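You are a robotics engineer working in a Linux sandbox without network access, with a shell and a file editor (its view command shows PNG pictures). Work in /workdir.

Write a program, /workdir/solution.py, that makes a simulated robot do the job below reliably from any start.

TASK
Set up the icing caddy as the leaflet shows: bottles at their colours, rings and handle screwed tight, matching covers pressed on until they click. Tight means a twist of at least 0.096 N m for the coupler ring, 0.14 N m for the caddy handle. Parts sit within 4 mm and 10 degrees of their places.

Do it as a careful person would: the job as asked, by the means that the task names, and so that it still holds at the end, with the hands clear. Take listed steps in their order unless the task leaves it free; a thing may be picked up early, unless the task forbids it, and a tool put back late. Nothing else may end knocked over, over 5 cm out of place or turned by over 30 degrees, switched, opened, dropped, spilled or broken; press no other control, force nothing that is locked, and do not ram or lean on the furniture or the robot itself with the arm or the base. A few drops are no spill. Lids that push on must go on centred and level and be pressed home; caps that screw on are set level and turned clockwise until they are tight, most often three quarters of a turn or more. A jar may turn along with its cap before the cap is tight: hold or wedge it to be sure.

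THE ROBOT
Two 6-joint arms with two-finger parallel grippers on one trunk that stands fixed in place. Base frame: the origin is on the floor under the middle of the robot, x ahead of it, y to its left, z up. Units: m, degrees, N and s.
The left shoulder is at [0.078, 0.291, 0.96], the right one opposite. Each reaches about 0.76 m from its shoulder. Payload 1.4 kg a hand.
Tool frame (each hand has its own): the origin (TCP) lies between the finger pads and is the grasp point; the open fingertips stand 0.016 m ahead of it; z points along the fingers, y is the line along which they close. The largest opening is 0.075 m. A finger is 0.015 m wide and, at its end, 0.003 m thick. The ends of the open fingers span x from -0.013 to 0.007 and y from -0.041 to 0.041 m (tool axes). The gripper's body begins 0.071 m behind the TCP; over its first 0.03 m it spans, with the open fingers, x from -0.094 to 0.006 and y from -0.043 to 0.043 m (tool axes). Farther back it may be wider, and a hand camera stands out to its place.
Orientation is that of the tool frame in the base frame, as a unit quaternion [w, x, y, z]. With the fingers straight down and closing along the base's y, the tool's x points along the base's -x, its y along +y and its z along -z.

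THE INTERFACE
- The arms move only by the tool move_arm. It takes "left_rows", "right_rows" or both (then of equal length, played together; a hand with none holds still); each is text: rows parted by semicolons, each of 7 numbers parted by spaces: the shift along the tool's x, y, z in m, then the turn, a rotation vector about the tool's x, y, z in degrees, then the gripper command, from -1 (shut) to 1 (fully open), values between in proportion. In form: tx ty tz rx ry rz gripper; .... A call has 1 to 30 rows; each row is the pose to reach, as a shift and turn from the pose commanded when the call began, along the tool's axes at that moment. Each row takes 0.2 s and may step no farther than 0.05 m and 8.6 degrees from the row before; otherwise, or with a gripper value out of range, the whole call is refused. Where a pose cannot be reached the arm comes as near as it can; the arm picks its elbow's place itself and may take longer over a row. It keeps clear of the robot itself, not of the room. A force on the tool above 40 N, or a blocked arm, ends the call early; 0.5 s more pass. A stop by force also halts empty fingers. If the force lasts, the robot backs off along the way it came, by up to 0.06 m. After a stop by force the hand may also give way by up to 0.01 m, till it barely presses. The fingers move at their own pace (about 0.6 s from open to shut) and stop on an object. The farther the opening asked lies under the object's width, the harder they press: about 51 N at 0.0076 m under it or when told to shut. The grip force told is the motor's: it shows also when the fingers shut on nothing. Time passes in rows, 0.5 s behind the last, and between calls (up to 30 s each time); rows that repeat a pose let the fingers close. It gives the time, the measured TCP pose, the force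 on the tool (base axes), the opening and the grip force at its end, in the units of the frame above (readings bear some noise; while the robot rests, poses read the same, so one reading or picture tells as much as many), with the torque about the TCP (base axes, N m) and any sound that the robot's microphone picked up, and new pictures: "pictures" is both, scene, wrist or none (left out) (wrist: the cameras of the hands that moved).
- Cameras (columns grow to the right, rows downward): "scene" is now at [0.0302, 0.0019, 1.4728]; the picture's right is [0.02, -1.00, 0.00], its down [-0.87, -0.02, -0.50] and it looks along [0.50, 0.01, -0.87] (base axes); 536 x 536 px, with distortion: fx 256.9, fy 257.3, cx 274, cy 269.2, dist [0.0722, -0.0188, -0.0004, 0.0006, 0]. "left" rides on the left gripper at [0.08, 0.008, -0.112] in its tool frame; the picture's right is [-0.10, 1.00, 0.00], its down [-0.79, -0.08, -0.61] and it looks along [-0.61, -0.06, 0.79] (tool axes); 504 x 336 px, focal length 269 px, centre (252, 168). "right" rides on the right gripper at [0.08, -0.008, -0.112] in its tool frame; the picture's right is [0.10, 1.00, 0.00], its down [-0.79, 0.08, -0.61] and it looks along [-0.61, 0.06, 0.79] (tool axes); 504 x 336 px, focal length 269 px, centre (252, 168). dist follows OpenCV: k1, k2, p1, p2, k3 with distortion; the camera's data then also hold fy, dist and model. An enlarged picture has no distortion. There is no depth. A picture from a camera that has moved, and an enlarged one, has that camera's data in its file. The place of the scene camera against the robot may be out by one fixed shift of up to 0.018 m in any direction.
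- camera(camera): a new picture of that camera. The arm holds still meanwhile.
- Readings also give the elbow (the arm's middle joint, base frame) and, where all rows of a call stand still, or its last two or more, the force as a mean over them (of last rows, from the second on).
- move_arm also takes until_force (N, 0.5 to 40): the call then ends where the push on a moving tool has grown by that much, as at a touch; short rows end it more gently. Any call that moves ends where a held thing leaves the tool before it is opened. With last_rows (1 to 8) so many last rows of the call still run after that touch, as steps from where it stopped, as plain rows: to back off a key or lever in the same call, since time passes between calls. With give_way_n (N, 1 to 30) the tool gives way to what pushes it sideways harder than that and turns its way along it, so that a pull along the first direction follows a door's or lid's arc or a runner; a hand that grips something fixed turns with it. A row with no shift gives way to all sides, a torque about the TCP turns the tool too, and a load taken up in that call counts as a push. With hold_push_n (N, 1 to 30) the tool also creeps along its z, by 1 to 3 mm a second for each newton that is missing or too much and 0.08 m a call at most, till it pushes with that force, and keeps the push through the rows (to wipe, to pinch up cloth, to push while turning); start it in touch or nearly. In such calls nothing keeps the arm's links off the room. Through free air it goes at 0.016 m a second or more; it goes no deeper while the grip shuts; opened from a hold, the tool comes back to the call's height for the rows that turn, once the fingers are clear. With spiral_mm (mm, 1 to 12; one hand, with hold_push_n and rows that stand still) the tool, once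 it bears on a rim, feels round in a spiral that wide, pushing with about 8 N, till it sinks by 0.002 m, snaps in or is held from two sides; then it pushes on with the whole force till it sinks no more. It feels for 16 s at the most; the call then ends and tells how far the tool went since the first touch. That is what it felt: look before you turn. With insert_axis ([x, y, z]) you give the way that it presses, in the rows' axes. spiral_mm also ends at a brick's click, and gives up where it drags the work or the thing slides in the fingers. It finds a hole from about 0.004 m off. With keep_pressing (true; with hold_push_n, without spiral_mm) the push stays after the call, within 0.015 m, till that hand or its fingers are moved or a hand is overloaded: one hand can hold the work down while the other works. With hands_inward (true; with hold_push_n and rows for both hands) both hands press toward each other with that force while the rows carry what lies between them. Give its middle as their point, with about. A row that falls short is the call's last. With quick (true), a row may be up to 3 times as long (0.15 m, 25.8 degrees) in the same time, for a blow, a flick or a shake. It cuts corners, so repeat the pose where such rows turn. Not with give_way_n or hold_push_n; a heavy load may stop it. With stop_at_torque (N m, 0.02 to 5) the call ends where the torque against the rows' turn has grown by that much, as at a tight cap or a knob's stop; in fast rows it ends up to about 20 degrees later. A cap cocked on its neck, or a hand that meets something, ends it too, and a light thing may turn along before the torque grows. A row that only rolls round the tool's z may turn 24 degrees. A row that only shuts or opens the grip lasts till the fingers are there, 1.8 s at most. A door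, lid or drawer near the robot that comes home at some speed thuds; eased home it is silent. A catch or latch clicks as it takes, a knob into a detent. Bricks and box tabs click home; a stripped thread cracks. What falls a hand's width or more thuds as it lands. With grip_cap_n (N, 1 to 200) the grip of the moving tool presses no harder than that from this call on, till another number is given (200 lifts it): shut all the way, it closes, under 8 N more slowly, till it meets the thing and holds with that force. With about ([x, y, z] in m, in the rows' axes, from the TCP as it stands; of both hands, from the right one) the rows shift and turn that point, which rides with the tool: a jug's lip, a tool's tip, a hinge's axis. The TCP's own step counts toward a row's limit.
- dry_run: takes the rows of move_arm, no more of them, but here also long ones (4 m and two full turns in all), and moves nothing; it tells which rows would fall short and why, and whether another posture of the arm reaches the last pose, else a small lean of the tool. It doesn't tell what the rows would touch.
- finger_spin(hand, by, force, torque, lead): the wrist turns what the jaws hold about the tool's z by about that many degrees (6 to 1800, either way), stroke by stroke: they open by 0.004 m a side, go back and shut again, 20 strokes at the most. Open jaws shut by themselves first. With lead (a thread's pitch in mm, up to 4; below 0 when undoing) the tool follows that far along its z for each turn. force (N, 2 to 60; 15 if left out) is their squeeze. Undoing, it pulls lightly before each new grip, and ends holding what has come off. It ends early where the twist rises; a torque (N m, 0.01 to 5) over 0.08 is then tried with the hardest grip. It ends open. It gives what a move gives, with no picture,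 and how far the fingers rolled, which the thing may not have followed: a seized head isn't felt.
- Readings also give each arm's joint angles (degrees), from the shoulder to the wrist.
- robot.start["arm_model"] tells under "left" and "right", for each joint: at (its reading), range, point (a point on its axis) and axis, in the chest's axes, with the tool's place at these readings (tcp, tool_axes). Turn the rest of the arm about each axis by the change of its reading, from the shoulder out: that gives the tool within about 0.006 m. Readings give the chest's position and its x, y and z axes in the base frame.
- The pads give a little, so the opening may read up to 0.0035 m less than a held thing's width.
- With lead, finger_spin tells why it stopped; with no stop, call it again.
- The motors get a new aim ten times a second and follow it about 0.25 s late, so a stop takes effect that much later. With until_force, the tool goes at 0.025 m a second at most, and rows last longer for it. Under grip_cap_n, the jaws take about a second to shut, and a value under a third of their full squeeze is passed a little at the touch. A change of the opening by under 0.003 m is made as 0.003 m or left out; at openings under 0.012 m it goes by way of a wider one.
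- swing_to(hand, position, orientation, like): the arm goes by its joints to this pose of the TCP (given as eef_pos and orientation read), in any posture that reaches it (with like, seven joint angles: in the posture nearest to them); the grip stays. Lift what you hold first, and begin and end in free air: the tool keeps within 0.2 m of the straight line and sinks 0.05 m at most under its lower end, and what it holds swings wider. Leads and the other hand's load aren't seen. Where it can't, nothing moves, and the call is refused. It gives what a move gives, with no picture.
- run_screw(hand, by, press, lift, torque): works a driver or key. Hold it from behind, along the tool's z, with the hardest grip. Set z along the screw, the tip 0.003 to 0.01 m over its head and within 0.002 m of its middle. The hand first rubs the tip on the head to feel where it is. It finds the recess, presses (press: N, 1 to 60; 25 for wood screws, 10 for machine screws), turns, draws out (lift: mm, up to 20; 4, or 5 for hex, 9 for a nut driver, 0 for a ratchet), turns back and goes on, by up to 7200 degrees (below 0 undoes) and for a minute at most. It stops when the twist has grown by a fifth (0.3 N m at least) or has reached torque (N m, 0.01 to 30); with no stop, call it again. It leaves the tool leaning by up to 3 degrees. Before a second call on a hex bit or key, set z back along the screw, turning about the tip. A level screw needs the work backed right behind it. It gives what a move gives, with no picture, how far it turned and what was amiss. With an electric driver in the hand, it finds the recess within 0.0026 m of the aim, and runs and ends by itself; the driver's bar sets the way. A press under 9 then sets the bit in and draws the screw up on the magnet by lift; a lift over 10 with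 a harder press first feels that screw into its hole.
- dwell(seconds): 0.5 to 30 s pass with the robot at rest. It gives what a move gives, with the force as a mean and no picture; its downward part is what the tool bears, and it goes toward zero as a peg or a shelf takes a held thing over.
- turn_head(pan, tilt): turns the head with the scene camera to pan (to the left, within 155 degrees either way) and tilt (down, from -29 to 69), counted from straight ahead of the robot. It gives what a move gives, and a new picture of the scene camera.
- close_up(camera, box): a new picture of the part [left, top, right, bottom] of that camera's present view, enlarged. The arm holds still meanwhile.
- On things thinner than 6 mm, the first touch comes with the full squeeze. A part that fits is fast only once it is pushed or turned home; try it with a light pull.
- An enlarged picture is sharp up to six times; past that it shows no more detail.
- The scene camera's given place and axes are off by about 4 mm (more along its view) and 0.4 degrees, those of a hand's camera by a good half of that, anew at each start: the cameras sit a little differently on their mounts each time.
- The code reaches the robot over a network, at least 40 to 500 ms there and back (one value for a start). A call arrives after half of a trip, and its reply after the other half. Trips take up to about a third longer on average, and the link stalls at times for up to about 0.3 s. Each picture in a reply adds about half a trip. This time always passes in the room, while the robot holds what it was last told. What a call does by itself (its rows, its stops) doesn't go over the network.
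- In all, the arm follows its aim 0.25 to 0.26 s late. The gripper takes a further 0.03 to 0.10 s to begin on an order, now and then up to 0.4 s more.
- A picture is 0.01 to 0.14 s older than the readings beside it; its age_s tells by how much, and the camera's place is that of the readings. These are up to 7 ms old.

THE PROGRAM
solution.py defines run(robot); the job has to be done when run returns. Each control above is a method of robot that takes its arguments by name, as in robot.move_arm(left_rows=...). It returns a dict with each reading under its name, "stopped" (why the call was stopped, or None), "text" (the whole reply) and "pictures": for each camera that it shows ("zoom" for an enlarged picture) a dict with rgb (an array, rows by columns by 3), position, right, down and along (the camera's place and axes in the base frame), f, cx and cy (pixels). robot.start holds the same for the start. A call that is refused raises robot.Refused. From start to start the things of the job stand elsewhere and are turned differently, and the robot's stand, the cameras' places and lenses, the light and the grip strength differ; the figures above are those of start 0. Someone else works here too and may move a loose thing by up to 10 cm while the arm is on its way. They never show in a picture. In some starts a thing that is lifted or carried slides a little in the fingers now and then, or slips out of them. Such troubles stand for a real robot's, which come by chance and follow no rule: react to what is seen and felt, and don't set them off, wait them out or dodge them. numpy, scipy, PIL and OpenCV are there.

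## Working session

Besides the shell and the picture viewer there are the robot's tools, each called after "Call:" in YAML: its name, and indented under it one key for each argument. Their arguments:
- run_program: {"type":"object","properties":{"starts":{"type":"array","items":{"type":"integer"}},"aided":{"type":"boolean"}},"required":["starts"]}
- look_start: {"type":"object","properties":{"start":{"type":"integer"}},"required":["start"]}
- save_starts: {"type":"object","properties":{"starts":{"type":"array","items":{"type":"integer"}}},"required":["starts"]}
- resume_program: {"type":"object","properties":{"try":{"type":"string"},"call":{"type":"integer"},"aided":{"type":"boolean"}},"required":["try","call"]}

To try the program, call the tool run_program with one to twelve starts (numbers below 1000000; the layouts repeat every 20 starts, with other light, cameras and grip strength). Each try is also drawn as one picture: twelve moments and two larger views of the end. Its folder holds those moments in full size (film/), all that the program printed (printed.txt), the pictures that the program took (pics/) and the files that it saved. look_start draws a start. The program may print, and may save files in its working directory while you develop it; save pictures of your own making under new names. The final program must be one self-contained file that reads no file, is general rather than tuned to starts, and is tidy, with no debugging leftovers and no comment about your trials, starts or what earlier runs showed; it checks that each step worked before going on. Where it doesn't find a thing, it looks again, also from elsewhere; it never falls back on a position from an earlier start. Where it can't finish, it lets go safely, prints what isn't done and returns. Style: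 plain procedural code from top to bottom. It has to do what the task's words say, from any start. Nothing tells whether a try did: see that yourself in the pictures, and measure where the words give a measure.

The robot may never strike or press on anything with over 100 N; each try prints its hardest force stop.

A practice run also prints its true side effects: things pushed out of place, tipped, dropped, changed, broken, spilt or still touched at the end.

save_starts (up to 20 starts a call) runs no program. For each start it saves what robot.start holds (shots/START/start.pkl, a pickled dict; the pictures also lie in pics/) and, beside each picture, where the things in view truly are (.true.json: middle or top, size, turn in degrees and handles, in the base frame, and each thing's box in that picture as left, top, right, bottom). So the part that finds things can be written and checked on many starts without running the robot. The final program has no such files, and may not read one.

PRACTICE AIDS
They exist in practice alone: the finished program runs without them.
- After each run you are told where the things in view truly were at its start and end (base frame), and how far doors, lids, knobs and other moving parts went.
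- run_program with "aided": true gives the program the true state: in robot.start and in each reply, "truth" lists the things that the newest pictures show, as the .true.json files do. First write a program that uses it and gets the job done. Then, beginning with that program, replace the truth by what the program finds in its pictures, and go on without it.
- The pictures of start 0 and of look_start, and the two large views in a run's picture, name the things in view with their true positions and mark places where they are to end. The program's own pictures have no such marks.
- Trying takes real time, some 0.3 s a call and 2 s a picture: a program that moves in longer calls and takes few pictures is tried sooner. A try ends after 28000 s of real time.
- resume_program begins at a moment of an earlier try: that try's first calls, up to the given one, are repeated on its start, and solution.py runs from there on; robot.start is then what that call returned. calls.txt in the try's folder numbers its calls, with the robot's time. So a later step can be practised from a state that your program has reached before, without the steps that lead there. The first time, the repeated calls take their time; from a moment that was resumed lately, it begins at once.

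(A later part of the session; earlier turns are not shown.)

```bash
cd /workdir && cat my/src/j_hand.py
```

```text
# ---------------------------------------------------------------- taking and putting

GRIP_FORCE = 35


def set_fingers(arm, opening, force=GRIP_FORCE):
    arm.opening = opening
    send(arm, arm.aim[None], grip_cap_n=force)


def opening_for(tools, width, part):
    """The opening with most room on both sides of the fingers."""
    openings = np.minimum(width + np.array([20, 16, 12, 9, 6]) * MM, 75 * MM)
    things = everything(part)
    rooms = [min(hand_room(tools, opening, things, floor=False).min() + 1 * MM, (opening - width) / 2) for opening in openings]
    return openings[np.argmax(np.round(rooms, 3))]


def sight_part(arm, part):
    """Looks at a part with the hand camera. Gives its pose as this hand finds it."""
    shape, others = part.shape, screens(part)
    picture = hand_look(arm, apply(part.pose, shape.middle), shape.size + 20 * MM)
    frames = [part.pose] + best_scans(picture, shape, [part.pose], 12 * MM, 1, others=others)
    prior = rest_doubt(part, part.pose, 3) + doubt([0, 0, 2], 0)
    found = max((fit([picture], shape, part.pose, prior, 4 * MM, others, start=frame) for frame in frames),
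                key=lambda one: one.support)
    note(picture, [(part.shape, found.pose)], "part")
    say("  part", name(part), round(found.support, 2), found.count, (found.pivot - apply(part.pose, part.shape.middle)) / MM, turn_vector(found.pose[:3, :3] @ part.pose[:3, :3].T) / DEG)
    if found.support < 0.42:
        state.misses.append((part.kind, apply(part.pose, shape.middle)))
        part.pose, part.perched = part.pose if part.seat else None, False
        raise Trouble(f"the {name(part)} is not where it was")
    return found.pose


def approach(arm, part, tool, grip):
    """Brings the open fingers round the part, after a close look at it. Gives the part's pose."""
    set_fingers(arm, opening_for(line(backed(tool, grip.back), tool, 20 * MM), grip.width, part))
    travel(arm, joints_for(arm, backed(tool, grip.back))[0])
    frame = sight_part(arm, part)
    rise = (apply(frame, part.shape.middle) - apply(part.pose, part.shape.middle))[2]
    tool = frame @ inverse(part.pose) @ tool
    skin = apply(tool, hand_skin(arm.opening))
    tool = shifted(tool, UP * max((ground(skin) + rise - skin[:, 2]).max() + 1.5 * MM, 0))
    arm.retreat = backed(tool, grip.back)
    reach(arm, tool, 1.5 * MM)
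    return frame


def squeeze(arm, part, width, force=GRIP_FORCE):
    set_fingers(arm, 0, force)
    say("  width", round(arm.width / MM, 1), round(width / MM, 1))
    if not -5 * MM < arm.width - width < 4 * MM:
        raise Trouble(f"the fingers did not get the {name(part)}")


def centred(shape, grip):
    """The part's pose in the tool's frame, once the fingers have pushed it into the middle between them."""
    by_ends = abs(grip[1, 2]) > 0.7
    across = grip[:3, :3] @ unit(grip[1, :3] * ([0, 0, 1] if by_ends else [1, 1, 0]))
    point = apply(grip, shape.middle if by_ends else UP * np.clip(inverse(grip)[2, 3], 0, shape.height))
    return shifted(turned(grip, between(across, np.array([0, 1, 0])), point), [0, -point[1], 0])


def pick(part, leg):
    arm = leg.arm
    frame = approach(arm, part, leg.pick, leg.grip)
    grip = centred(part.shape, inverse(tool_of(arm)) @ frame)
    squeeze(arm, part, leg.grip.width)
    arm.held, arm.hold, arm.grip, arm.retreat, part.perched = part, leg.grip, grip, None, False
    glide(arm, shifted(tool_of(arm), UP * LIFT), fade=False)


def held_pose(arm):
    return tool_of(arm) @ arm.grip


def sight_held(arm, picture):
    """Measures how the part lies in the fingers: it can slide and turn between them, but hardly sideways."""
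    part, tool = arm.held, tool_of(arm)
    expected = tool @ arm.grip
    fits = []
    for angle in (0, 10, -10, 22, -22, 40, -40):
        prior = doubt([2 + abs(angle), 0.7, 2 + abs(angle)], [0.7, 2 + abs(angle), 0.7], tool[:3, :3])
        start = turned(expected, tool[:3, 1] * angle * DEG, tool[:3, 3])
        start = best_scans(picture, part.shape, [start], 10 * MM, 1)[0] if angle else start
        fits.append(fit([picture], part.shape, expected, prior, 4 * MM, screens(), tool[:3, 3], start))
        if fits[0].support > 0.55:
            break
    found = max(fits, key=lambda one: one.support)
    change = inverse(tool) @ found.pose @ inverse(arm.grip)
    say("  held", round(found.support, 2), found.count, len(fits), change[:3, 3] / MM, turn_vector(change[:3, :3]) / DEG)
    if found.support > 0.3:
        arm.grip = inverse(tool) @ found.pose
    return found.pose


def aligned(frame, goal, square):
    """The goal, spun about its axis to come nearest to the frame; a square part only by quarter turns."""
    near = turn(between(frame[:3, 2], goal[:3, 2])) @ frame[:3, :3]
    spin = turn_vector(goal[:3, :3].T @ near)[2]
    return goal @ pose(axes=turn(UP * (np.round(spin / (np.pi / 2)) * np.pi / 2 if square else spin)))


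def let_go(arm):
    """Opens the fingers, at first only a little so that a round part cannot roll off, and draws them out."""
    part, tool, width = arm.held, tool_of(arm), arm.width + 1 * MM
    part.pose = held_pose(arm)
    way = line(tool, backed(tool, arm.hold.back), 20 * MM)
    arm.held, arm.retreat = None, way[-1]
    if tilt_of(part.pose) > 45 * DEG:
        set_fingers(arm, width + 4 * MM)
        state.robot.dwell(seconds=2)
    set_fingers(arm, opening_for(way, width, part))
    withdraw(arm)


def withdraw(arm):
    """Takes the hand out the way it came, as far as the arm can follow."""
    way = line(tool_of(arm), arm.retreat, 6 * MM)
    arm.retreat, arm.push = None, np.zeros(3)
    within = np.cumprod(joints_for(arm, shifted(way, arm.trim))[1] > -2 * DEG) > 0
    if within.any():
        trace(arm, way[within])


def put_down(arm, tool, frame):
    """Puts the held part on the ground, to be taken anew with another grip."""
    part = arm.held
    travel(arm, joints_for(arm, shifted(tool, UP * LIFT))[0])
    picture = hand_look(arm, apply(held_pose(arm), part.shape.middle), part.shape.size + 15 * MM)
    sight_held(arm, picture)
    note(picture, [(part.shape, held_pose(arm))], "held")
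    tool = settle(part.shape, aligned(held_pose(arm), frame, arm.hold.flat)) @ inverse(arm.grip)
    reach(arm, shifted(tool, UP * 6 * MM), 2 * MM)
    glide(arm, tool, 2 * MM, push=-UP * 0.8)
    say("  put", (tool_of(arm) - tool)[:3, 3] / MM)
    let_go(arm)
    part.pose = settle(part.shape, part.pose)


# ---------------------------------------------------------------- fitting a part

def joined(things):
    """Several things as one shape, in the world frame."""
    edges = [np.column_stack([apply(one.pose, one.shape.edges[:, :3]),
                              (one.shape.edges[:, 3:12].reshape(-1, 3) @ one.pose[:3, :3].T).reshape(-1, 9),
                              one.shape.edges[:, 12]]) for one in things]
    return Record(edges=np.vstack(edges), hulls=hulls_of(things))


def find_seat(picture, seat, part, frame):
    """The seat's pose in a picture, by what it is made of; the part at the frame hides some of that."""
    mouth = apply(seat.pose, UP * seat.depth)
    others = screens(part, *seat.base) + placed(part.shape.hulls, frame)
    found = fit([picture], joined(seat.base), np.eye(4), doubt(2, 0.4), 3.5 * MM, others, mouth)
    note(picture, [(part.shape, frame), (joined(seat.base), found.pose)], "seat")
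    say("  seat", round(found.support, 2), found.count, (found.pivot - mouth) / MM)
    return shifted(seat.pose, found.pivot - mouth if found.support > 0.3 else np.zeros(3))


def sight_seat(arm, seat):
    """Sees the held part and its seat in one picture. Gives the pose that the part is to reach."""
    part, mouth = arm.held, apply(seat.pose, UP * seat.depth)
    between_both = (held_pose(arm)[:3, 3] + mouth) / 2 + UP * min(part.shape.height, 0.06) / 4
    picture = hand_look(arm, between_both, seat.view)
    sight_held(arm, picture)
    return aligned(held_pose(arm), find_seat(picture, seat, part, held_pose(arm)), arm.hold.flat)


def lower(arm, goal, height, force=0):
    """Takes the held part straight to a height over its goal. Gives the height that it has reached."""
    glide(arm, shifted(goal, UP * height) @ inverse(arm.grip), 2 * MM, push=-UP * force)
    say("  lower", round(height / MM, 1), force, (held_pose(arm) - goal)[:3, 3] / MM)
    return held_pose(arm)[2, 3] - goal[2, 3]


def insert(arm, tool, seat):
    """Sets the held part on its seat, by sight first and then by feel. Gives its pose there."""
    travel(arm, joints_for(arm, shifted(tool, UP * seat.lift))[0])
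    hover = seat.depth + 5 * MM
    for nudge in np.array([[0, 0, 0], [0, 0, 0], [1.5, 0, 0], [-0.8, 1.3, 0], [-0.8, -1.3, 0]]) * MM:
        for _ in range(2):
            goal = shifted(sight_seat(arm, seat), nudge)
            if hand_room((goal @ inverse(arm.grip))[None], arm.width + 4 * MM, everything())[0] < -2 * MM:
                raise Trouble(f"the {name(arm.held)} lies badly in the fingers")
            arm.retreat = shifted(goal, UP * seat.lift) @ inverse(arm.grip)
            reach(arm, shifted(goal, UP * hover) @ inverse(arm.grip))
        entered = lower(arm, goal, seat.depth - 6 * MM) < seat.depth - 2.5 * MM
        if entered and any(abs(lower(arm, goal, 0, force)) < 3 * MM for force in (1.5, 4)):
            return goal
        lower(arm, goal, hover)
    raise Trouble(f"the {name(arm.held)} does not go on its seat")


def foot_offset(arm, height):
    """How far the held handle's foot is from the stud's axis, by the head camera, if it is at that height."""
    shape, stud, others = arm.held.shape, state.caddy.pose[:3, 3], screens()
    picture = head_look(stud + UP * 30 * MM, 0.06)
    frame = held_pose(arm)
    frame[2, 3] = height
    fits = [fit([picture], shape, frame, doubt([8, 8, 0.05], 0.7), 3 * MM, others, frame[:3, 3], start)
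            for start in [frame] + best_scans(picture, shape, [frame], 15 * MM, 1, others=others)]
    found = max(fits, key=lambda one: one.support)
    note(picture, [(shape, found.pose)], "foot")
    say("  foot", round(found.support, 2), found.count, (found.pivot - stud) / MM, (found.pivot - frame[:3, 3]) / MM, between(UP, found.pose[:3, 2]) / DEG)
    if found.support < 0.35:
        raise Trouble("the handle's foot cannot be seen")
    return (found.pivot - stud) * [1, 1, 0]


def mount(arm, tool, seat):
    """Puts the handle over the stud. When it lands on the stud's top instead, the aim is set right by that miss."""
    travel(arm, joints_for(arm, shifted(tool, UP * seat.lift))[0])
    floor, jitter = seat.pose[2, 3], np.random.default_rng(0)
    shift = np.zeros(3)
    for attempt in range(20):
        if attempt % 4 == 0:
            sight_held(arm, hand_look(arm, arm.grip[:3, 3] @ tool_of(arm)[:3, :3].T / 3 + tool_of(arm)[:3, 3], seat.view))
        goal = shifted(aligned(held_pose(arm), seat.pose, False), shift)
        arm.retreat = shifted(goal, UP * seat.lift) @ inverse(arm.grip)
        if attempt == 0:
            reach(arm, shifted(goal, UP * (seat.depth + 12 * MM)) @ inverse(arm.grip))
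            shift = (held_pose(arm) - seat.pose)[:3, 3] * [1, 1, 0] - foot_offset(arm, held_pose(arm)[2, 3])
            goal = shifted(goal, shift)
        lower(arm, goal, seat.depth + 6 * MM)
        sunk = lower(arm, goal, seat.depth - 2 * MM, 0.6) < seat.depth - 4 * MM
        if sunk and lower(arm, goal, 0, 2) < 4.5 * MM:
            miss = foot_offset(arm, floor)
            if norm(miss) < 2 * MM:
                return goal
        else:
            miss = foot_offset(arm, floor + seat.depth)
        lower(arm, goal, seat.depth + 6 * MM)
        shift += jitter.normal(0, 0.04 * MM * attempt, 3) * [1, 1, 0] - 0.8 * miss / max(norm(miss) / (6 * MM), 1)
    raise Trouble("the handle does not go on the stud")


def press(arm, goal):
    """Presses the held cover harder and harder, till it clicks."""
    state.clicks = 0
    for force in range(8, 33, 4):
        lower(arm, goal, 0, force)
        if state.clicks:
            break
    lower(arm, goal, 0, 1)
    return state.clicks > 0


def sits(picture, part, seat):
    """Whether the picture shows the part upright on its seat. Gives also the part's pose, if it is seen."""
    expected = aligned(part.pose, find_seat(picture, seat, part, part.pose), False)
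    fits = [fit([picture], part.shape, expected, doubt(2, 3), 4 * MM, screens(part), start=start)
            for start in (expected, part.pose)]
    found = max(fits, key=lambda one: one.support)
    offset = found.pivot - apply(expected, part.shape.middle)
    note(picture, [(part.shape, found.pose)], "sits")
    say("  sits", picture.camera, round(found.support, 2), found.count, offset / MM, round(tilt_of(found.pose) / DEG, 1))
    good = found.support > 0.35 and norm(offset) < 3.5 * MM and tilt_of(found.pose) < 8 * DEG
    return good, found.pose if found.support > 0.45 else None


def check_seated(arm, part, seat):
    """Books the part as seated if either camera shows it so; else it counts as loose again."""
    middle, half = apply(part.pose, part.shape.middle), part.shape.size + 25 * MM
    good, frame = sits(hand_look(arm, middle, half), part, seat)
    if not good:
        park(arm)
        good = sits(head_look(middle, half), part, seat)[0]
    if not good:
        part.pose, part.perched = frame, frame is not None
        raise Trouble(f"the {name(part)} does not sit in its place")
    part.seat, part.pose = seat, seat.pose


# ---------------------------------------------------------------- screwing

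def spun(frame, spin):
    return frame @ pose(axes=turn(UP * spin))


def orbit(arm, frame, tool, start, end, sink=0, **options):
    """Carries the tool, given in the frame, round that frame's axis from one spin to another."""
    share = np.linspace(0, 1, int(abs(end - start) / (7 * DEG)) + 2)[1:, None]
    trace(arm, frame @ pose(-UP * sink * share, turn(UP * (start + share * (end - start)))) @ tool, **options)


def best_stroke(part):
    """The arm and the grip with the longest stroke round the part, and the spins at which it begins and ends."""
    grips = [grip for grip in grips_for(part.kind) if grip.fitting and grip.cost < 1.3 and grip.tool[0, 2] > -0.01]
    spans = np.array([free_turns(arm, grips, part, part.pose) for arm in state.arms])
    costs = np.array([[[grip.cost + 2 * part.failed.count((arm.side, "screw"))] for grip in grips] for arm in state.arms])
    side, index, spin = np.unravel_index((np.minimum(spans, 200 * DEG) - 30 * DEG * costs).argmax(), spans.shape)
    first = spin * 2 * np.pi / len(SPINS)
    return state.arms[side], grips[index], first, first - spans[side, index, spin]


def stroke(arm, frame, tool, start, end, thread, push):
    """Turns clockwise piece by piece, till the twist rises. Gives the spin reached and whether it rose."""
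    spins = np.linspace(start, end, int((start - end) / (40 * DEG)) + 2)
    lead = thread.pitch / (2 * np.pi)
    for before, after in zip(spins, spins[1:]):
        orbit(arm, shifted(frame, UP * lead * (before - start)), tool, before, after, lead * (before - after),
              push=-UP * push, fade=False)
        say("   twist", round(after / DEG), arm.torque[2], (inverse(frame) @ tool_of(arm) @ inverse(tool) @ pose(UP * tool[2, 3]))[:3, 3] / MM - UP * tool[2, 3] / MM)
        if arm.torque[2] > thread.twist:
            return after, True
    return end, False


def sight_height(arm, part, frame):
    """Where the screwed part is, as this hand finds it, and how high it still is over its tight place."""
    picture = hand_look(arm, apply(frame, UP * max(part.shape.height - 30 * MM, 0)), 45 * MM)
    home = shifted(part.seat.pose, -UP * part.seat.thread.length)
    if part.kind == "ring":
        home = shifted(find_seat(picture, part.seat, part, frame), -UP * part.seat.thread.length)
    found = fit([picture], part.shape, frame, doubt([1, 1, 3], 0.3), 4 * MM, screens(part))
    note(picture, [(part.shape, found.pose)], "height")
    say("  height", round(found.support, 2), found.count, (found.pose - frame)[:3, 3] / MM, round((found.pose - home)[2, 3] / MM, 1))
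    if found.support > 0.4:
        frame = shifted(frame, (found.pose - frame)[:3, 3] * [0.5, 0.5, 1])
    return frame, (frame - home)[2, 3]


def screw(part):
    """Turns the part on its thread till two strokes running meet the twist of a tight part at the thread's end."""
    thread = part.seat.thread
    arm, grip, first, last = best_stroke(part)
    say("SCREW", name(part), arm.side, round(np.arcsin(grip.tool[0, 2]) / DEG), round((first - last) / DEG))
    park(state.arms[arm is state.arms[0]])
    spin, swept, rises = (first + last) / 2, 0, 0
    frame = approach(arm, part, spun(part.pose, spin) @ grip.tool, grip)
    opening = min(arm.opening, grip.width + 14 * MM)
    for _ in range(int(2 * (thread.length / thread.pitch + 1) * 2 * np.pi / max(first - last, 45 * DEG))):
        squeeze(arm, part, grip.width, thread.squeeze)
        arm.retreat = None
        reached, rose = stroke(arm, frame, grip.tool, spin, last, thread, 1.5 * (swept < np.pi and not rises))
        swept += spin - reached
        if arm.push.any():
            glide(arm, tool_of(arm))
        frame = shifted(frame, UP * thread.pitch * (reached - spin) / (2 * np.pi) * (not rose))
        set_fingers(arm, opening)
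        rises = rises + 1 if rose else 0
        spin = (first + last) / 2 if rises else first
        orbit(arm, frame, grip.tool, reached, spin)
        arm.retreat = backed(tool_of(arm), grip.back)
        frame, height = sight_height(arm, part, frame)
        part.pose = shifted(part.seat.pose, UP * np.clip(height - thread.length, -thread.length, 0))
        tell(part)
        if rises >= 2:
            break
    withdraw(arm)
    if rises < 2 or height > 3.5 * MM:
        part.failed.append((arm.side, "screw"))
        raise Trouble(f"the {name(part)} is not tight")
    part.pose, part.fast = shifted(part.seat.pose, -UP * thread.length), True
```

```bash
cd /workdir && cat my/src/k_job.py my/dbg.py my/resume.py my/dev.py
```

```text
# ---------------------------------------------------------------- the job

# In mm: how high a part's foot is over the caddy's top when it is set on, how deep it goes in or over,
# from how high it is brought, and half of what a picture of it takes in.
SEATS = {"brush": (-24.5, 24.5, 38, 70), "bottle": (-24.5, 24.5, 38, 90), "tip": (75.8, 10.4, 25, 40),
         "ring": (73.7, 40, 54, 45), "cover": (82, 31.7, 46, 50), "handle": (4.2, 10, 131, 100)}
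# The squeeze lets the fingers slip well before a thread would strip; the twist is the reading of a tight part.
THREADS = {"ring": Record(length=10 * MM, pitch=3.3 * MM, squeeze=16, twist=0.2),
           "handle": Record(length=4.2 * MM, pitch=1.2 * MM, squeeze=20, twist=0.22)}


def seat_for(kind, colour):
    height, depth, lift, view = np.array(SEATS[kind]) * MM
    spot = state.sockets[colour] if colour else BRUSH_HOLE * (kind == "brush")
    stack = [part for part in state.parts if colour and part.seat and part.seat.colour == colour]
    return Record(colour=colour, base=stack or [state.caddy], pose=state.caddy.pose @ pose(spot + UP * height),
                  depth=depth, lift=lift, view=view, thread=THREADS.get(kind))


def seated(kind, colour):
    return next((part for part in state.parts if part.kind == kind and part.seat and part.seat.colour == colour), None)


def choose(kind, colour):
    """The loose part of this kind that is easiest to take."""
    parts = [part for part in state.parts if part.kind == kind and part.colour in (None, colour) and not part.seat]
    if all(part.pose is None for part in parts):
        parts[0].pose = look_around(parts[0])
    return min((part for part in parts if part.pose is not None),
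               key=lambda part: (not part.perched, len(part.failed), tilt_of(part.pose) > 0.3, part.pose[0, 3]))


def bring(kind, colour):
    """Takes a part and fits it, or else puts it down so that it can be taken with a better grip."""
    survey()
    seat, part = seat_for(kind, colour), choose(kind, colour)
    leg = plan(part, seat)
    arm = leg.arm
    park(state.arms[arm is state.arms[0]])
    part.failed.append((arm.side, leg.grip.tool))
    pick(part, leg)
    if leg.last:
        goal = (mount if kind == "handle" else insert)(arm, leg.put, seat)
        clicked = kind == "cover" and press(arm, goal)
        let_go(arm)
        check_seated(arm, part, seat)
        part.fast = clicked or kind in ("brush", "bottle", "tip")
        tell(part)
    else:
        put_down(arm, leg.put, leg.frame)
    part.failed.pop()


def recover():
    """Leaves both hands empty and clear of the work."""
    for arm in state.arms:
        arm.push = np.zeros(3)
        if not arm.held and arm.opening < arm.width:
            set_fingers(arm, min(arm.width + 14 * MM, 75 * MM))
        if arm.retreat is not None:
            withdraw(arm)
        if arm.held:
            put_down(arm, *spare_place(arm))


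def do_step(kind, colour):
    """Works at one place till its part is there and fast. Tells whether it is."""
    for _ in range(12):
        part = seated(kind, colour)
        if part and part.fast:
            return True
        checkpoint(kind, colour)
        try:
            recover()
            if not part:
                bring(kind, colour)
            elif part.seat.thread:
                screw(part)
            else:
                return True
        except (Trouble, state.robot.Refused) as trouble:
            print(f"Trying again: {trouble}.")
    return False


def prepare(robot):
    state.robot, state.clicks, state.parts, state.misses, state.table, state.white = robot, 0, [], [], 0.76, {}
    state.arms = [make_arm(robot.start, side) for side in SIDES]
    state.fixtures = [thing("stand", box(215, 500, -300, 0, spacing=0.1), pose((-0.035, 0, 0.91)))]
    for arm in state.arms:
        park(arm)
    find_caddy()
    find_fixtures()
    state.parts = [thing(kind, SHAPES[kind], None, colour) for kind in ("bottle", "cover") for colour in COLOURS]
    state.parts += [thing(kind, SHAPES[kind], None) for kind in ["handle", "brush"] + ["tip"] * 4 + ["ring"] * 4]
    survey()
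    for arm in state.arms:
        calibrate(arm)


def steps():
    """The leaflet's steps. Far sockets come first, and of those the one across from where such parts lie."""
    out = [("brush", None)]
    for kind in ("bottle", "tip", "ring", "cover"):
        side = np.sign(sum((part.pose - state.caddy.pose)[1, 3] for part in state.parts
                           if part.kind == kind and part.pose is not None))
        out += [(kind, colour) for colour in sorted(COLOURS, key=lambda one: state.sockets[one] @ [-2, side, 0])]
    return out + [("handle", None)]


def work():
    todo = steps()
    while todo and do_step(*todo[0]):
        todo.pop(0)
    recover()
    for arm in state.arms:
        park(arm)
    print("Not done:", todo) if todo else print("Done.")


def run(robot):
    prepare(robot)
    work()

# ======== development only
import pickle, time, traceback
np.set_printoptions(precision=2, suppress=True, linewidth=200)
class Logged:
    def __init__(s, robot):
        s.r = robot; s.start = robot.start; s.Refused = robot.Refused; s.log = [('start', {}, s.strip(robot.start))]; s.truth = robot.start.get('truth'); s.last = robot.start; s.waited = 0
    def strip(s, r):
        r = dict(r)
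        if 'pictures' in r: r['pictures'] = {k: {**v, 'rgb': cv2.imencode('.png', v['rgb'])[1]} for k, v in r['pictures'].items()}
        return r
    def __getattr__(s, name):
        def call(**k):
            t = time.time()
            try: r = getattr(s.r, name)(**k)
            except s.Refused as e:
                s.log.append((name, k, {'refused': str(e)})); print('REFUSED', name, e); raise
            s.waited += time.time() - t
            s.log.append((name, k, s.strip(r)))
            if 't' in r: s.last = r
            if r.get('truth') is not None: s.truth = r['truth']
            if r.get('stopped') or any('out of reach' in key for key in r): print(f'  [{len(s.log)-1}] STOP', r.get('stopped'), [key for key in r if 'reach' in key])
            for key in r:
                if 'sound' in key or 'micro' in key or 'heard' in key: print(f'  [{len(s.log)-1}]', key, r[key])
            return r
        return call
def say(*a): print(f'[{len(state.robot.log)-1}]', *a)
_run = run
def run(robot):
    logged = robot if type(robot).__name__ == 'Replay' else Logged(robot); t = time.time()
    try:
        if 'experiment' in globals(): experiment(logged)
        elif resumed(logged): work()
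        else: _run(logged)
    except Exception: print(traceback.format_exc()[-1500:])
    finally:
        print('real time', round(time.time() - t), 'robot', round(logged.waited), 'calls', len(logged.log), 'sim', logged.last['t'])
        if logged is not robot: pickle.dump(logged.log, open('log.pkl', 'wb'))
import base64, os, zlib
RESUMES = None
def checkpoint(*label):
    r = state.robot
    if type(r).__name__ == 'Replay': return
    d = {k: v for k, v in state.__dict__.items() if k != 'robot'}
    os.makedirs('ck', exist_ok=True); n = len(r.log) - 1 + getattr(state, 'offset', 0)
    pickle.dump(d, open(f'ck/{n}.pkl', 'wb')); print(f'=== CHECKPOINT {n}', *label, 't', round(r.last['t']))
def resumed(robot):
    if RESUMES is None or robot.start['t'] < 1: return False
    RESUME = RESUMES[min(RESUMES, key=lambda t: abs(t - robot.start['t']))]
    state.__dict__.update(pickle.loads(zlib.decompress(base64.b64decode(RESUME[1])))); state.robot = robot; state.offset = RESUME[0]
    for p in state.parts: p.shape = SHAPES[p.kind]
    return True
def note(picture, items, label):
    im = cv2.resize((np.clip(picture.rgb, 0, 1) ** 0.8 * 255).astype(np.uint8)[..., ::-1], None, fx=1.5, fy=1.5, interpolation=cv2.INTER_CUBIC)
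    for (shape, frame), col in zip(items, [(255, 0, 255), (255, 255, 0), (0, 255, 0)]):
        for u, v in (visible_edges(picture, shape, frame, [])[1] * 1.5).astype(int): im[max(v - 1, 0):v + 1, max(u - 1, 0):u + 1] = col
    os.makedirs('dbg', exist_ok=True); n = len(state.robot.log) - 1
    cv2.imwrite(f'dbg/{n:04d}_{label}.jpg', im)
    pickle.dump((picture.pose, picture.blockers, [f for s, f in items]), open(f'dbg/{n:04d}_{label}.pkl', 'wb'))
def tell(part):
    held = [a for a in state.arms if a.held is part]; mid = apply(held_pose(held[0]) if held else part.pose, part.shape.middle)
    say('   TRUTH', [(t['centre'], t['yaw'], t['tilt']) for t in state.robot.truth or [] if t['name'].endswith(part.kind) and norm(np.array(t['centre']) - mid) < 0.04], 'believed', (mid / MM).round())
# resume.py RUN N [RUN N ...] : appends the checkpoints to solution.py (chosen by the robot's time)
import sys,pickle,zlib,base64,re,numpy as np
out={}
for run,n in zip(sys.argv[1::2],map(int,sys.argv[2::2])):
    d=pickle.load(open(f'/workdir/runs/{run}/ck/{n}.pkl','rb'))
    t=int(re.search(rf'CHECKPOINT {n} .* t (\d+)',open(f'/workdir/runs/{run}/printed.txt').read())[1])
    out[t]=(n,base64.b64encode(zlib.compress(pickle.dumps(d))))
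open('/workdir/solution.py','a').write(f'\nRESUMES = {out!r}\n')
import sys,glob,pickle,json,time
sys.path.insert(0,'/workdir/my')
from mont import montage
def load(names=None):
    ns={}
    for f in sorted(glob.glob('/workdir/my/src/*.py')):
        if names is None or f.split('/')[-1][0] in names: exec(compile(open(f).read(),f,'exec'),ns)
    return ns
import numpy as np, cv2
np.set_printoptions(precision=4,suppress=True,linewidth=180)
def camT(c):
    R=np.column_stack([c['right'],c['down'],c['along']]); u,_,v=np.linalg.svd(R); M=np.eye(4); M[:3,:3]=u@v; M[:3,3]=c['position']; return M
def canvas(pic,k=1,gamma=1): return cv2.resize((np.clip(pic.rgb,0,1)**gamma*255).astype(np.uint8)[...,::-1],None,fx=k,fy=k,interpolation=cv2.INTER_CUBIC)
def dots(im,uv,k=1,col=(255,0,255)):
    for u,v in uv*k:
        if 1<=u<im.shape[1]-1 and 1<=v<im.shape[0]-1: im[int(v-.5):int(v-.5)+2,int(u-.5):int(u-.5)+2]=col
    return im
def crop(im,uv,size):
    c=((uv.min(0)+uv.max(0))/2).astype(int); h=int(max(np.ptp(uv,axis=0).max()*.6,10))
    p=cv2.copyMakeBorder(im,h,h,h,h,cv2.BORDER_CONSTANT); return cv2.resize(p[c[1]:c[1]+2*h,c[0]:c[0]+2*h],(size,size),interpolation=cv2.INTER_AREA)
def readpic(path):
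    d=json.load(open(path.replace('.png','.json'))); d={k:(np.array(v) if isinstance(v,list) else v) for k,v in d.items()}
    d['rgb']=cv2.imread(path)[...,::-1].copy(); return d
def getlog(run):
    L=pickle.load(open(f'/workdir/runs/{run}/log.pkl','rb'))
    for n,k,r in L:
        for v in r.get('pictures',{}).values(): v['rgb']=cv2.imdecode(v['rgb'],1)
    return L
class Replay:
    class Refused(Exception): pass
    def __init__(s,L): s.L=L; s.start=L[0][2]; s.log=[L[0]]; s.last=s.start; s.waited=0; s.truth=None
    def __getattr__(s,name):
        def call(**k):
            i=len(s.log)
            if i>=len(s.L): raise SystemExit('log ends')
            if s.L[i][0]!=name: raise SystemExit(f'call {i}: log has {s.L[i][0]}, program asks {name}')
            s.log.append(s.L[i]); r=s.L[i][2]
            if 'refused' in r: raise s.Refused(r['refused'])
            if 't' in r: s.last=r
            if r.get('truth') is not None: s.truth=r['truth']
            return r
        return call
RUNS=['011_start18']+[f'012_start{s}' for s in (0,1,2,3,6,8,10,11,12,14,15,16)]
def truths(L):
    seen={}
    for n,k,r in L:
        for t in r.get('truth') or []: seen[(t['name'],tuple(t['centre']))]=t
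    return list(seen.values())
def setup(ns,run):
    """state as after find_caddy, plus the survey pictures"""
    L=getlog(run); st=ns['state']; st.__dict__.clear()
    st.arms=[]; st.parts=[]; st.fixtures=[]; st.heard=0; st.white={}
    i=[n for n,k,r in L].index('turn_head'); st.robot=Replay([L[0]]+L[i:]); ns['find_caddy']()
    pics=[ns['make_picture'](r['pictures']['zoom'],st.head_error@ns['camera_pose'](r['pictures']['zoom']),'scene',[]) for n,k,r in L[i+1:i+10]]
    return L,pics
def to_world(ns,L):
    ts=truths(L); cy=min(t['centre'][1] for t in ts if 'ring' in t['name'] and abs(t['centre'][0]-.485)<.002)+.31
    return ns['state'].caddy.pose@np.linalg.inv(ns['pose']((0.475,cy,0.796)))
def moves(ns,L):
    """per move_arm call: index, side, motors before, aims of all rows, motors after, reply, kwargs"""
    g=dict(ns); g['read_tool']=lambda r,s: g['forward'](g['SIDES'][s],g['read_motors'](r,s)); aim={s:g['read_tool'](L[0][2],s) for s in g['SIDES']}; q={s:g['solve'](g['SIDES'][s],aim[s])[0] for s in aim}; out=[]
    for i,(n,k,r) in enumerate(L):
        if 'refused' in r: continue
        if n=='move_arm':
            s='left' if 'left_rows' in k else 'right'; rows=np.array([x.split() for x in k[s+'_rows'].split(';')],float)
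            T=aim[s]@g['pose'](rows[:,:3],g['turn'](rows[:,3:6]*np.pi/180)); a=g['solve'](g['SIDES'][s],T)[0]; a0=g['solve'](g['SIDES'][s],aim[s])[0]
            now=g['read_tool'](r,s); q1=g['solve'](g['SIDES'][s],now)[0]
            stop=bool(r['stopped']) or any('out of reach' in x for x in r)
            out.append(dict(i=i,side=s,q0=q[s],a0=a0,aims=a,q1=q1,r=r,k=k,stop=stop,grip=rows[-1,6])); aim[s]=now if stop else T[-1]; q[s]=q1
        if n=='swing_to':
            s=k['hand']; w,x,y,z=k['orientation']; aim[s]=g['pose'](k['position'],g['Rotation'].from_quat([x,y,z,w]).as_matrix()); q[s]=g['solve'](g['SIDES'][s],g['read_tool'](r,s))[0]
    return out
class Plot:
    def __init__(s,xl,yl,title='',w=270,h=230,gx=None,gy=None):
        s.im=np.full((h,w,3),255,np.uint8); s.xl,s.yl=xl,yl
        for v in np.arange(np.ceil(xl[0]/gx)*gx,xl[1],gx) if gx else []: cv2.line(s.im,s.px(v,yl[0]),s.px(v,yl[1]),(120,)*3 if abs(v)<1e-9 else (220,)*3)
        for v in np.arange(np.ceil(yl[0]/gy)*gy,yl[1],gy) if gy else []: cv2.line(s.im,s.px(xl[0],v),s.px(xl[1],v),(120,)*3 if abs(v)<1e-9 else (220,)*3)
        cv2.putText(s.im,title,(3,12),0,.4,(0,0,0)); cv2.rectangle(s.im,(0,0),(w-1,h-1),(0,0,0))
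    def px(s,x,y): return int((x-s.xl[0])/(s.xl[1]-s.xl[0])*s.im.shape[1]),int((s.yl[1]-y)/(s.yl[1]-s.yl[0])*s.im.shape[0])
    def dot(s,x,y,c=(255,0,0),r=2): cv2.circle(s.im,s.px(x,y),r,c,-1)
```

```bash
cd /workdir && df -h . | tail -1; du -sh runs; du -sh runs/025_start7 runs/023_start7; ls runs/025_start7; tail -30 runs/025_start7/printed.txt | cut -c1-200; cat my/lint.py; cp -r my/src my/src_ctx5
```

```text
/dev/vda        252G  2.8G   79G   4% /
1.3G	runs
79M	runs/025_start7
125M	runs/023_start7
calls.txt
ck
dbg
film
film.png
log.pkl
pics
printed.txt
solution.py
[461]    twist 285 0.07 [0.96 3.06 1.29]
  [462] STOP stopped in row 5 (left hand): the held thing left the tool; the commanded pose is now the measured one []
[462] TROUBLE the left hand was stopped
[462] SCREW ring left 60 60
[465]   part ring 0.68 60 [-1.28  0.86  0.22] [0.03 0.02 0.  ]
[467]   reach 1 [ 0.39 -0.78 -0.17] 0.39
[468]   width 37.0 37.4
[469]    twist 255 0.47 [ 1.4   4.44 -1.3 ]
[473]   seat 0.72 69 [-2.34  0.71  1.32]
[473]   height 0.69 48 [-0.76  0.05 -0.91] -2.0
[473]    TRUTH [([0.517, 0.069, 0.87], -3.0, 0)] believed [526.  60. 875.]
[474]   width 36.9 37.4
[475]    twist 255 0.69 [0.76 2.08 1.45]
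[478]   seat 0.7 46 [-2.47  0.99  1.42]
[478]   height 0.61 47 [-0.36 -0.19 -0.05] -2.2
[478]    TRUTH [([0.517, 0.069, 0.87], -3.0, 0)] believed [526.  60. 875.]
[479] SCREW ring left 60 60
[482]   part ring 0.66 59 [-1.95  1.53  0.12] [0.04 0.   0.  ]
[484]   reach 1 [-0.73 -1.26 -0.06] 0.53
[485]   width 37.4 37.4
[486]    twist 255 0.24 [ 1.59  1.02 -0.54]
[490]   seat 0.72 73 [-2.34  0.64  1.31]
[490]   height 0.65 49 [-0.26 -0.27 -0.87] -2.1
[490]    TRUTH [([0.517, 0.069, 0.87], -3.0, 0)] believed [526.  60. 875.]
[491]   width 37.4 37.4
[492]    twist 255 0.22 [1.46 1.13 0.68]
[495]   seat 0.69 47 [-1.87  1.78  1.4 ]
[495]   height 0.65 49 [ 0.39  0.42 -0.01] -2.2
[495]    TRUTH [([0.517, 0.069, 0.87], -3.0, 0)] believed [526.  60. 875.]
real time 2587 robot 2570 calls 497 sim 2367.4
import symtable,builtins,sys,re
src=open('/workdir/solution.py').read()
top=symtable.symtable(src,'s','exec'); defined={s.get_name() for s in top.get_symbols() if s.is_assigned() or s.is_imported() or s.is_namespace()}
used=set()
def walk(t):
    for s in t.get_symbols():
        if s.is_referenced() and (s.is_global() or t is top):
            used.add(s.get_name())
            if s.get_name() not in defined and not hasattr(builtins,s.get_name()): print('undefined',s.get_name(),'in',t.get_name())
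        if t is not top and s.is_local() and not s.is_referenced() and not s.get_name().startswith('_') and not any(s.get_name() in [x.get_name() for x in c.get_symbols() if x.is_free()] for c in t.get_children()) and '-v' in sys.argv: print('unused local',s.get_name(),'in',t.get_name())
    for c in t.get_children(): walk(c)
walk(top)
if '-v' in sys.argv: print('unused',defined-used)
```

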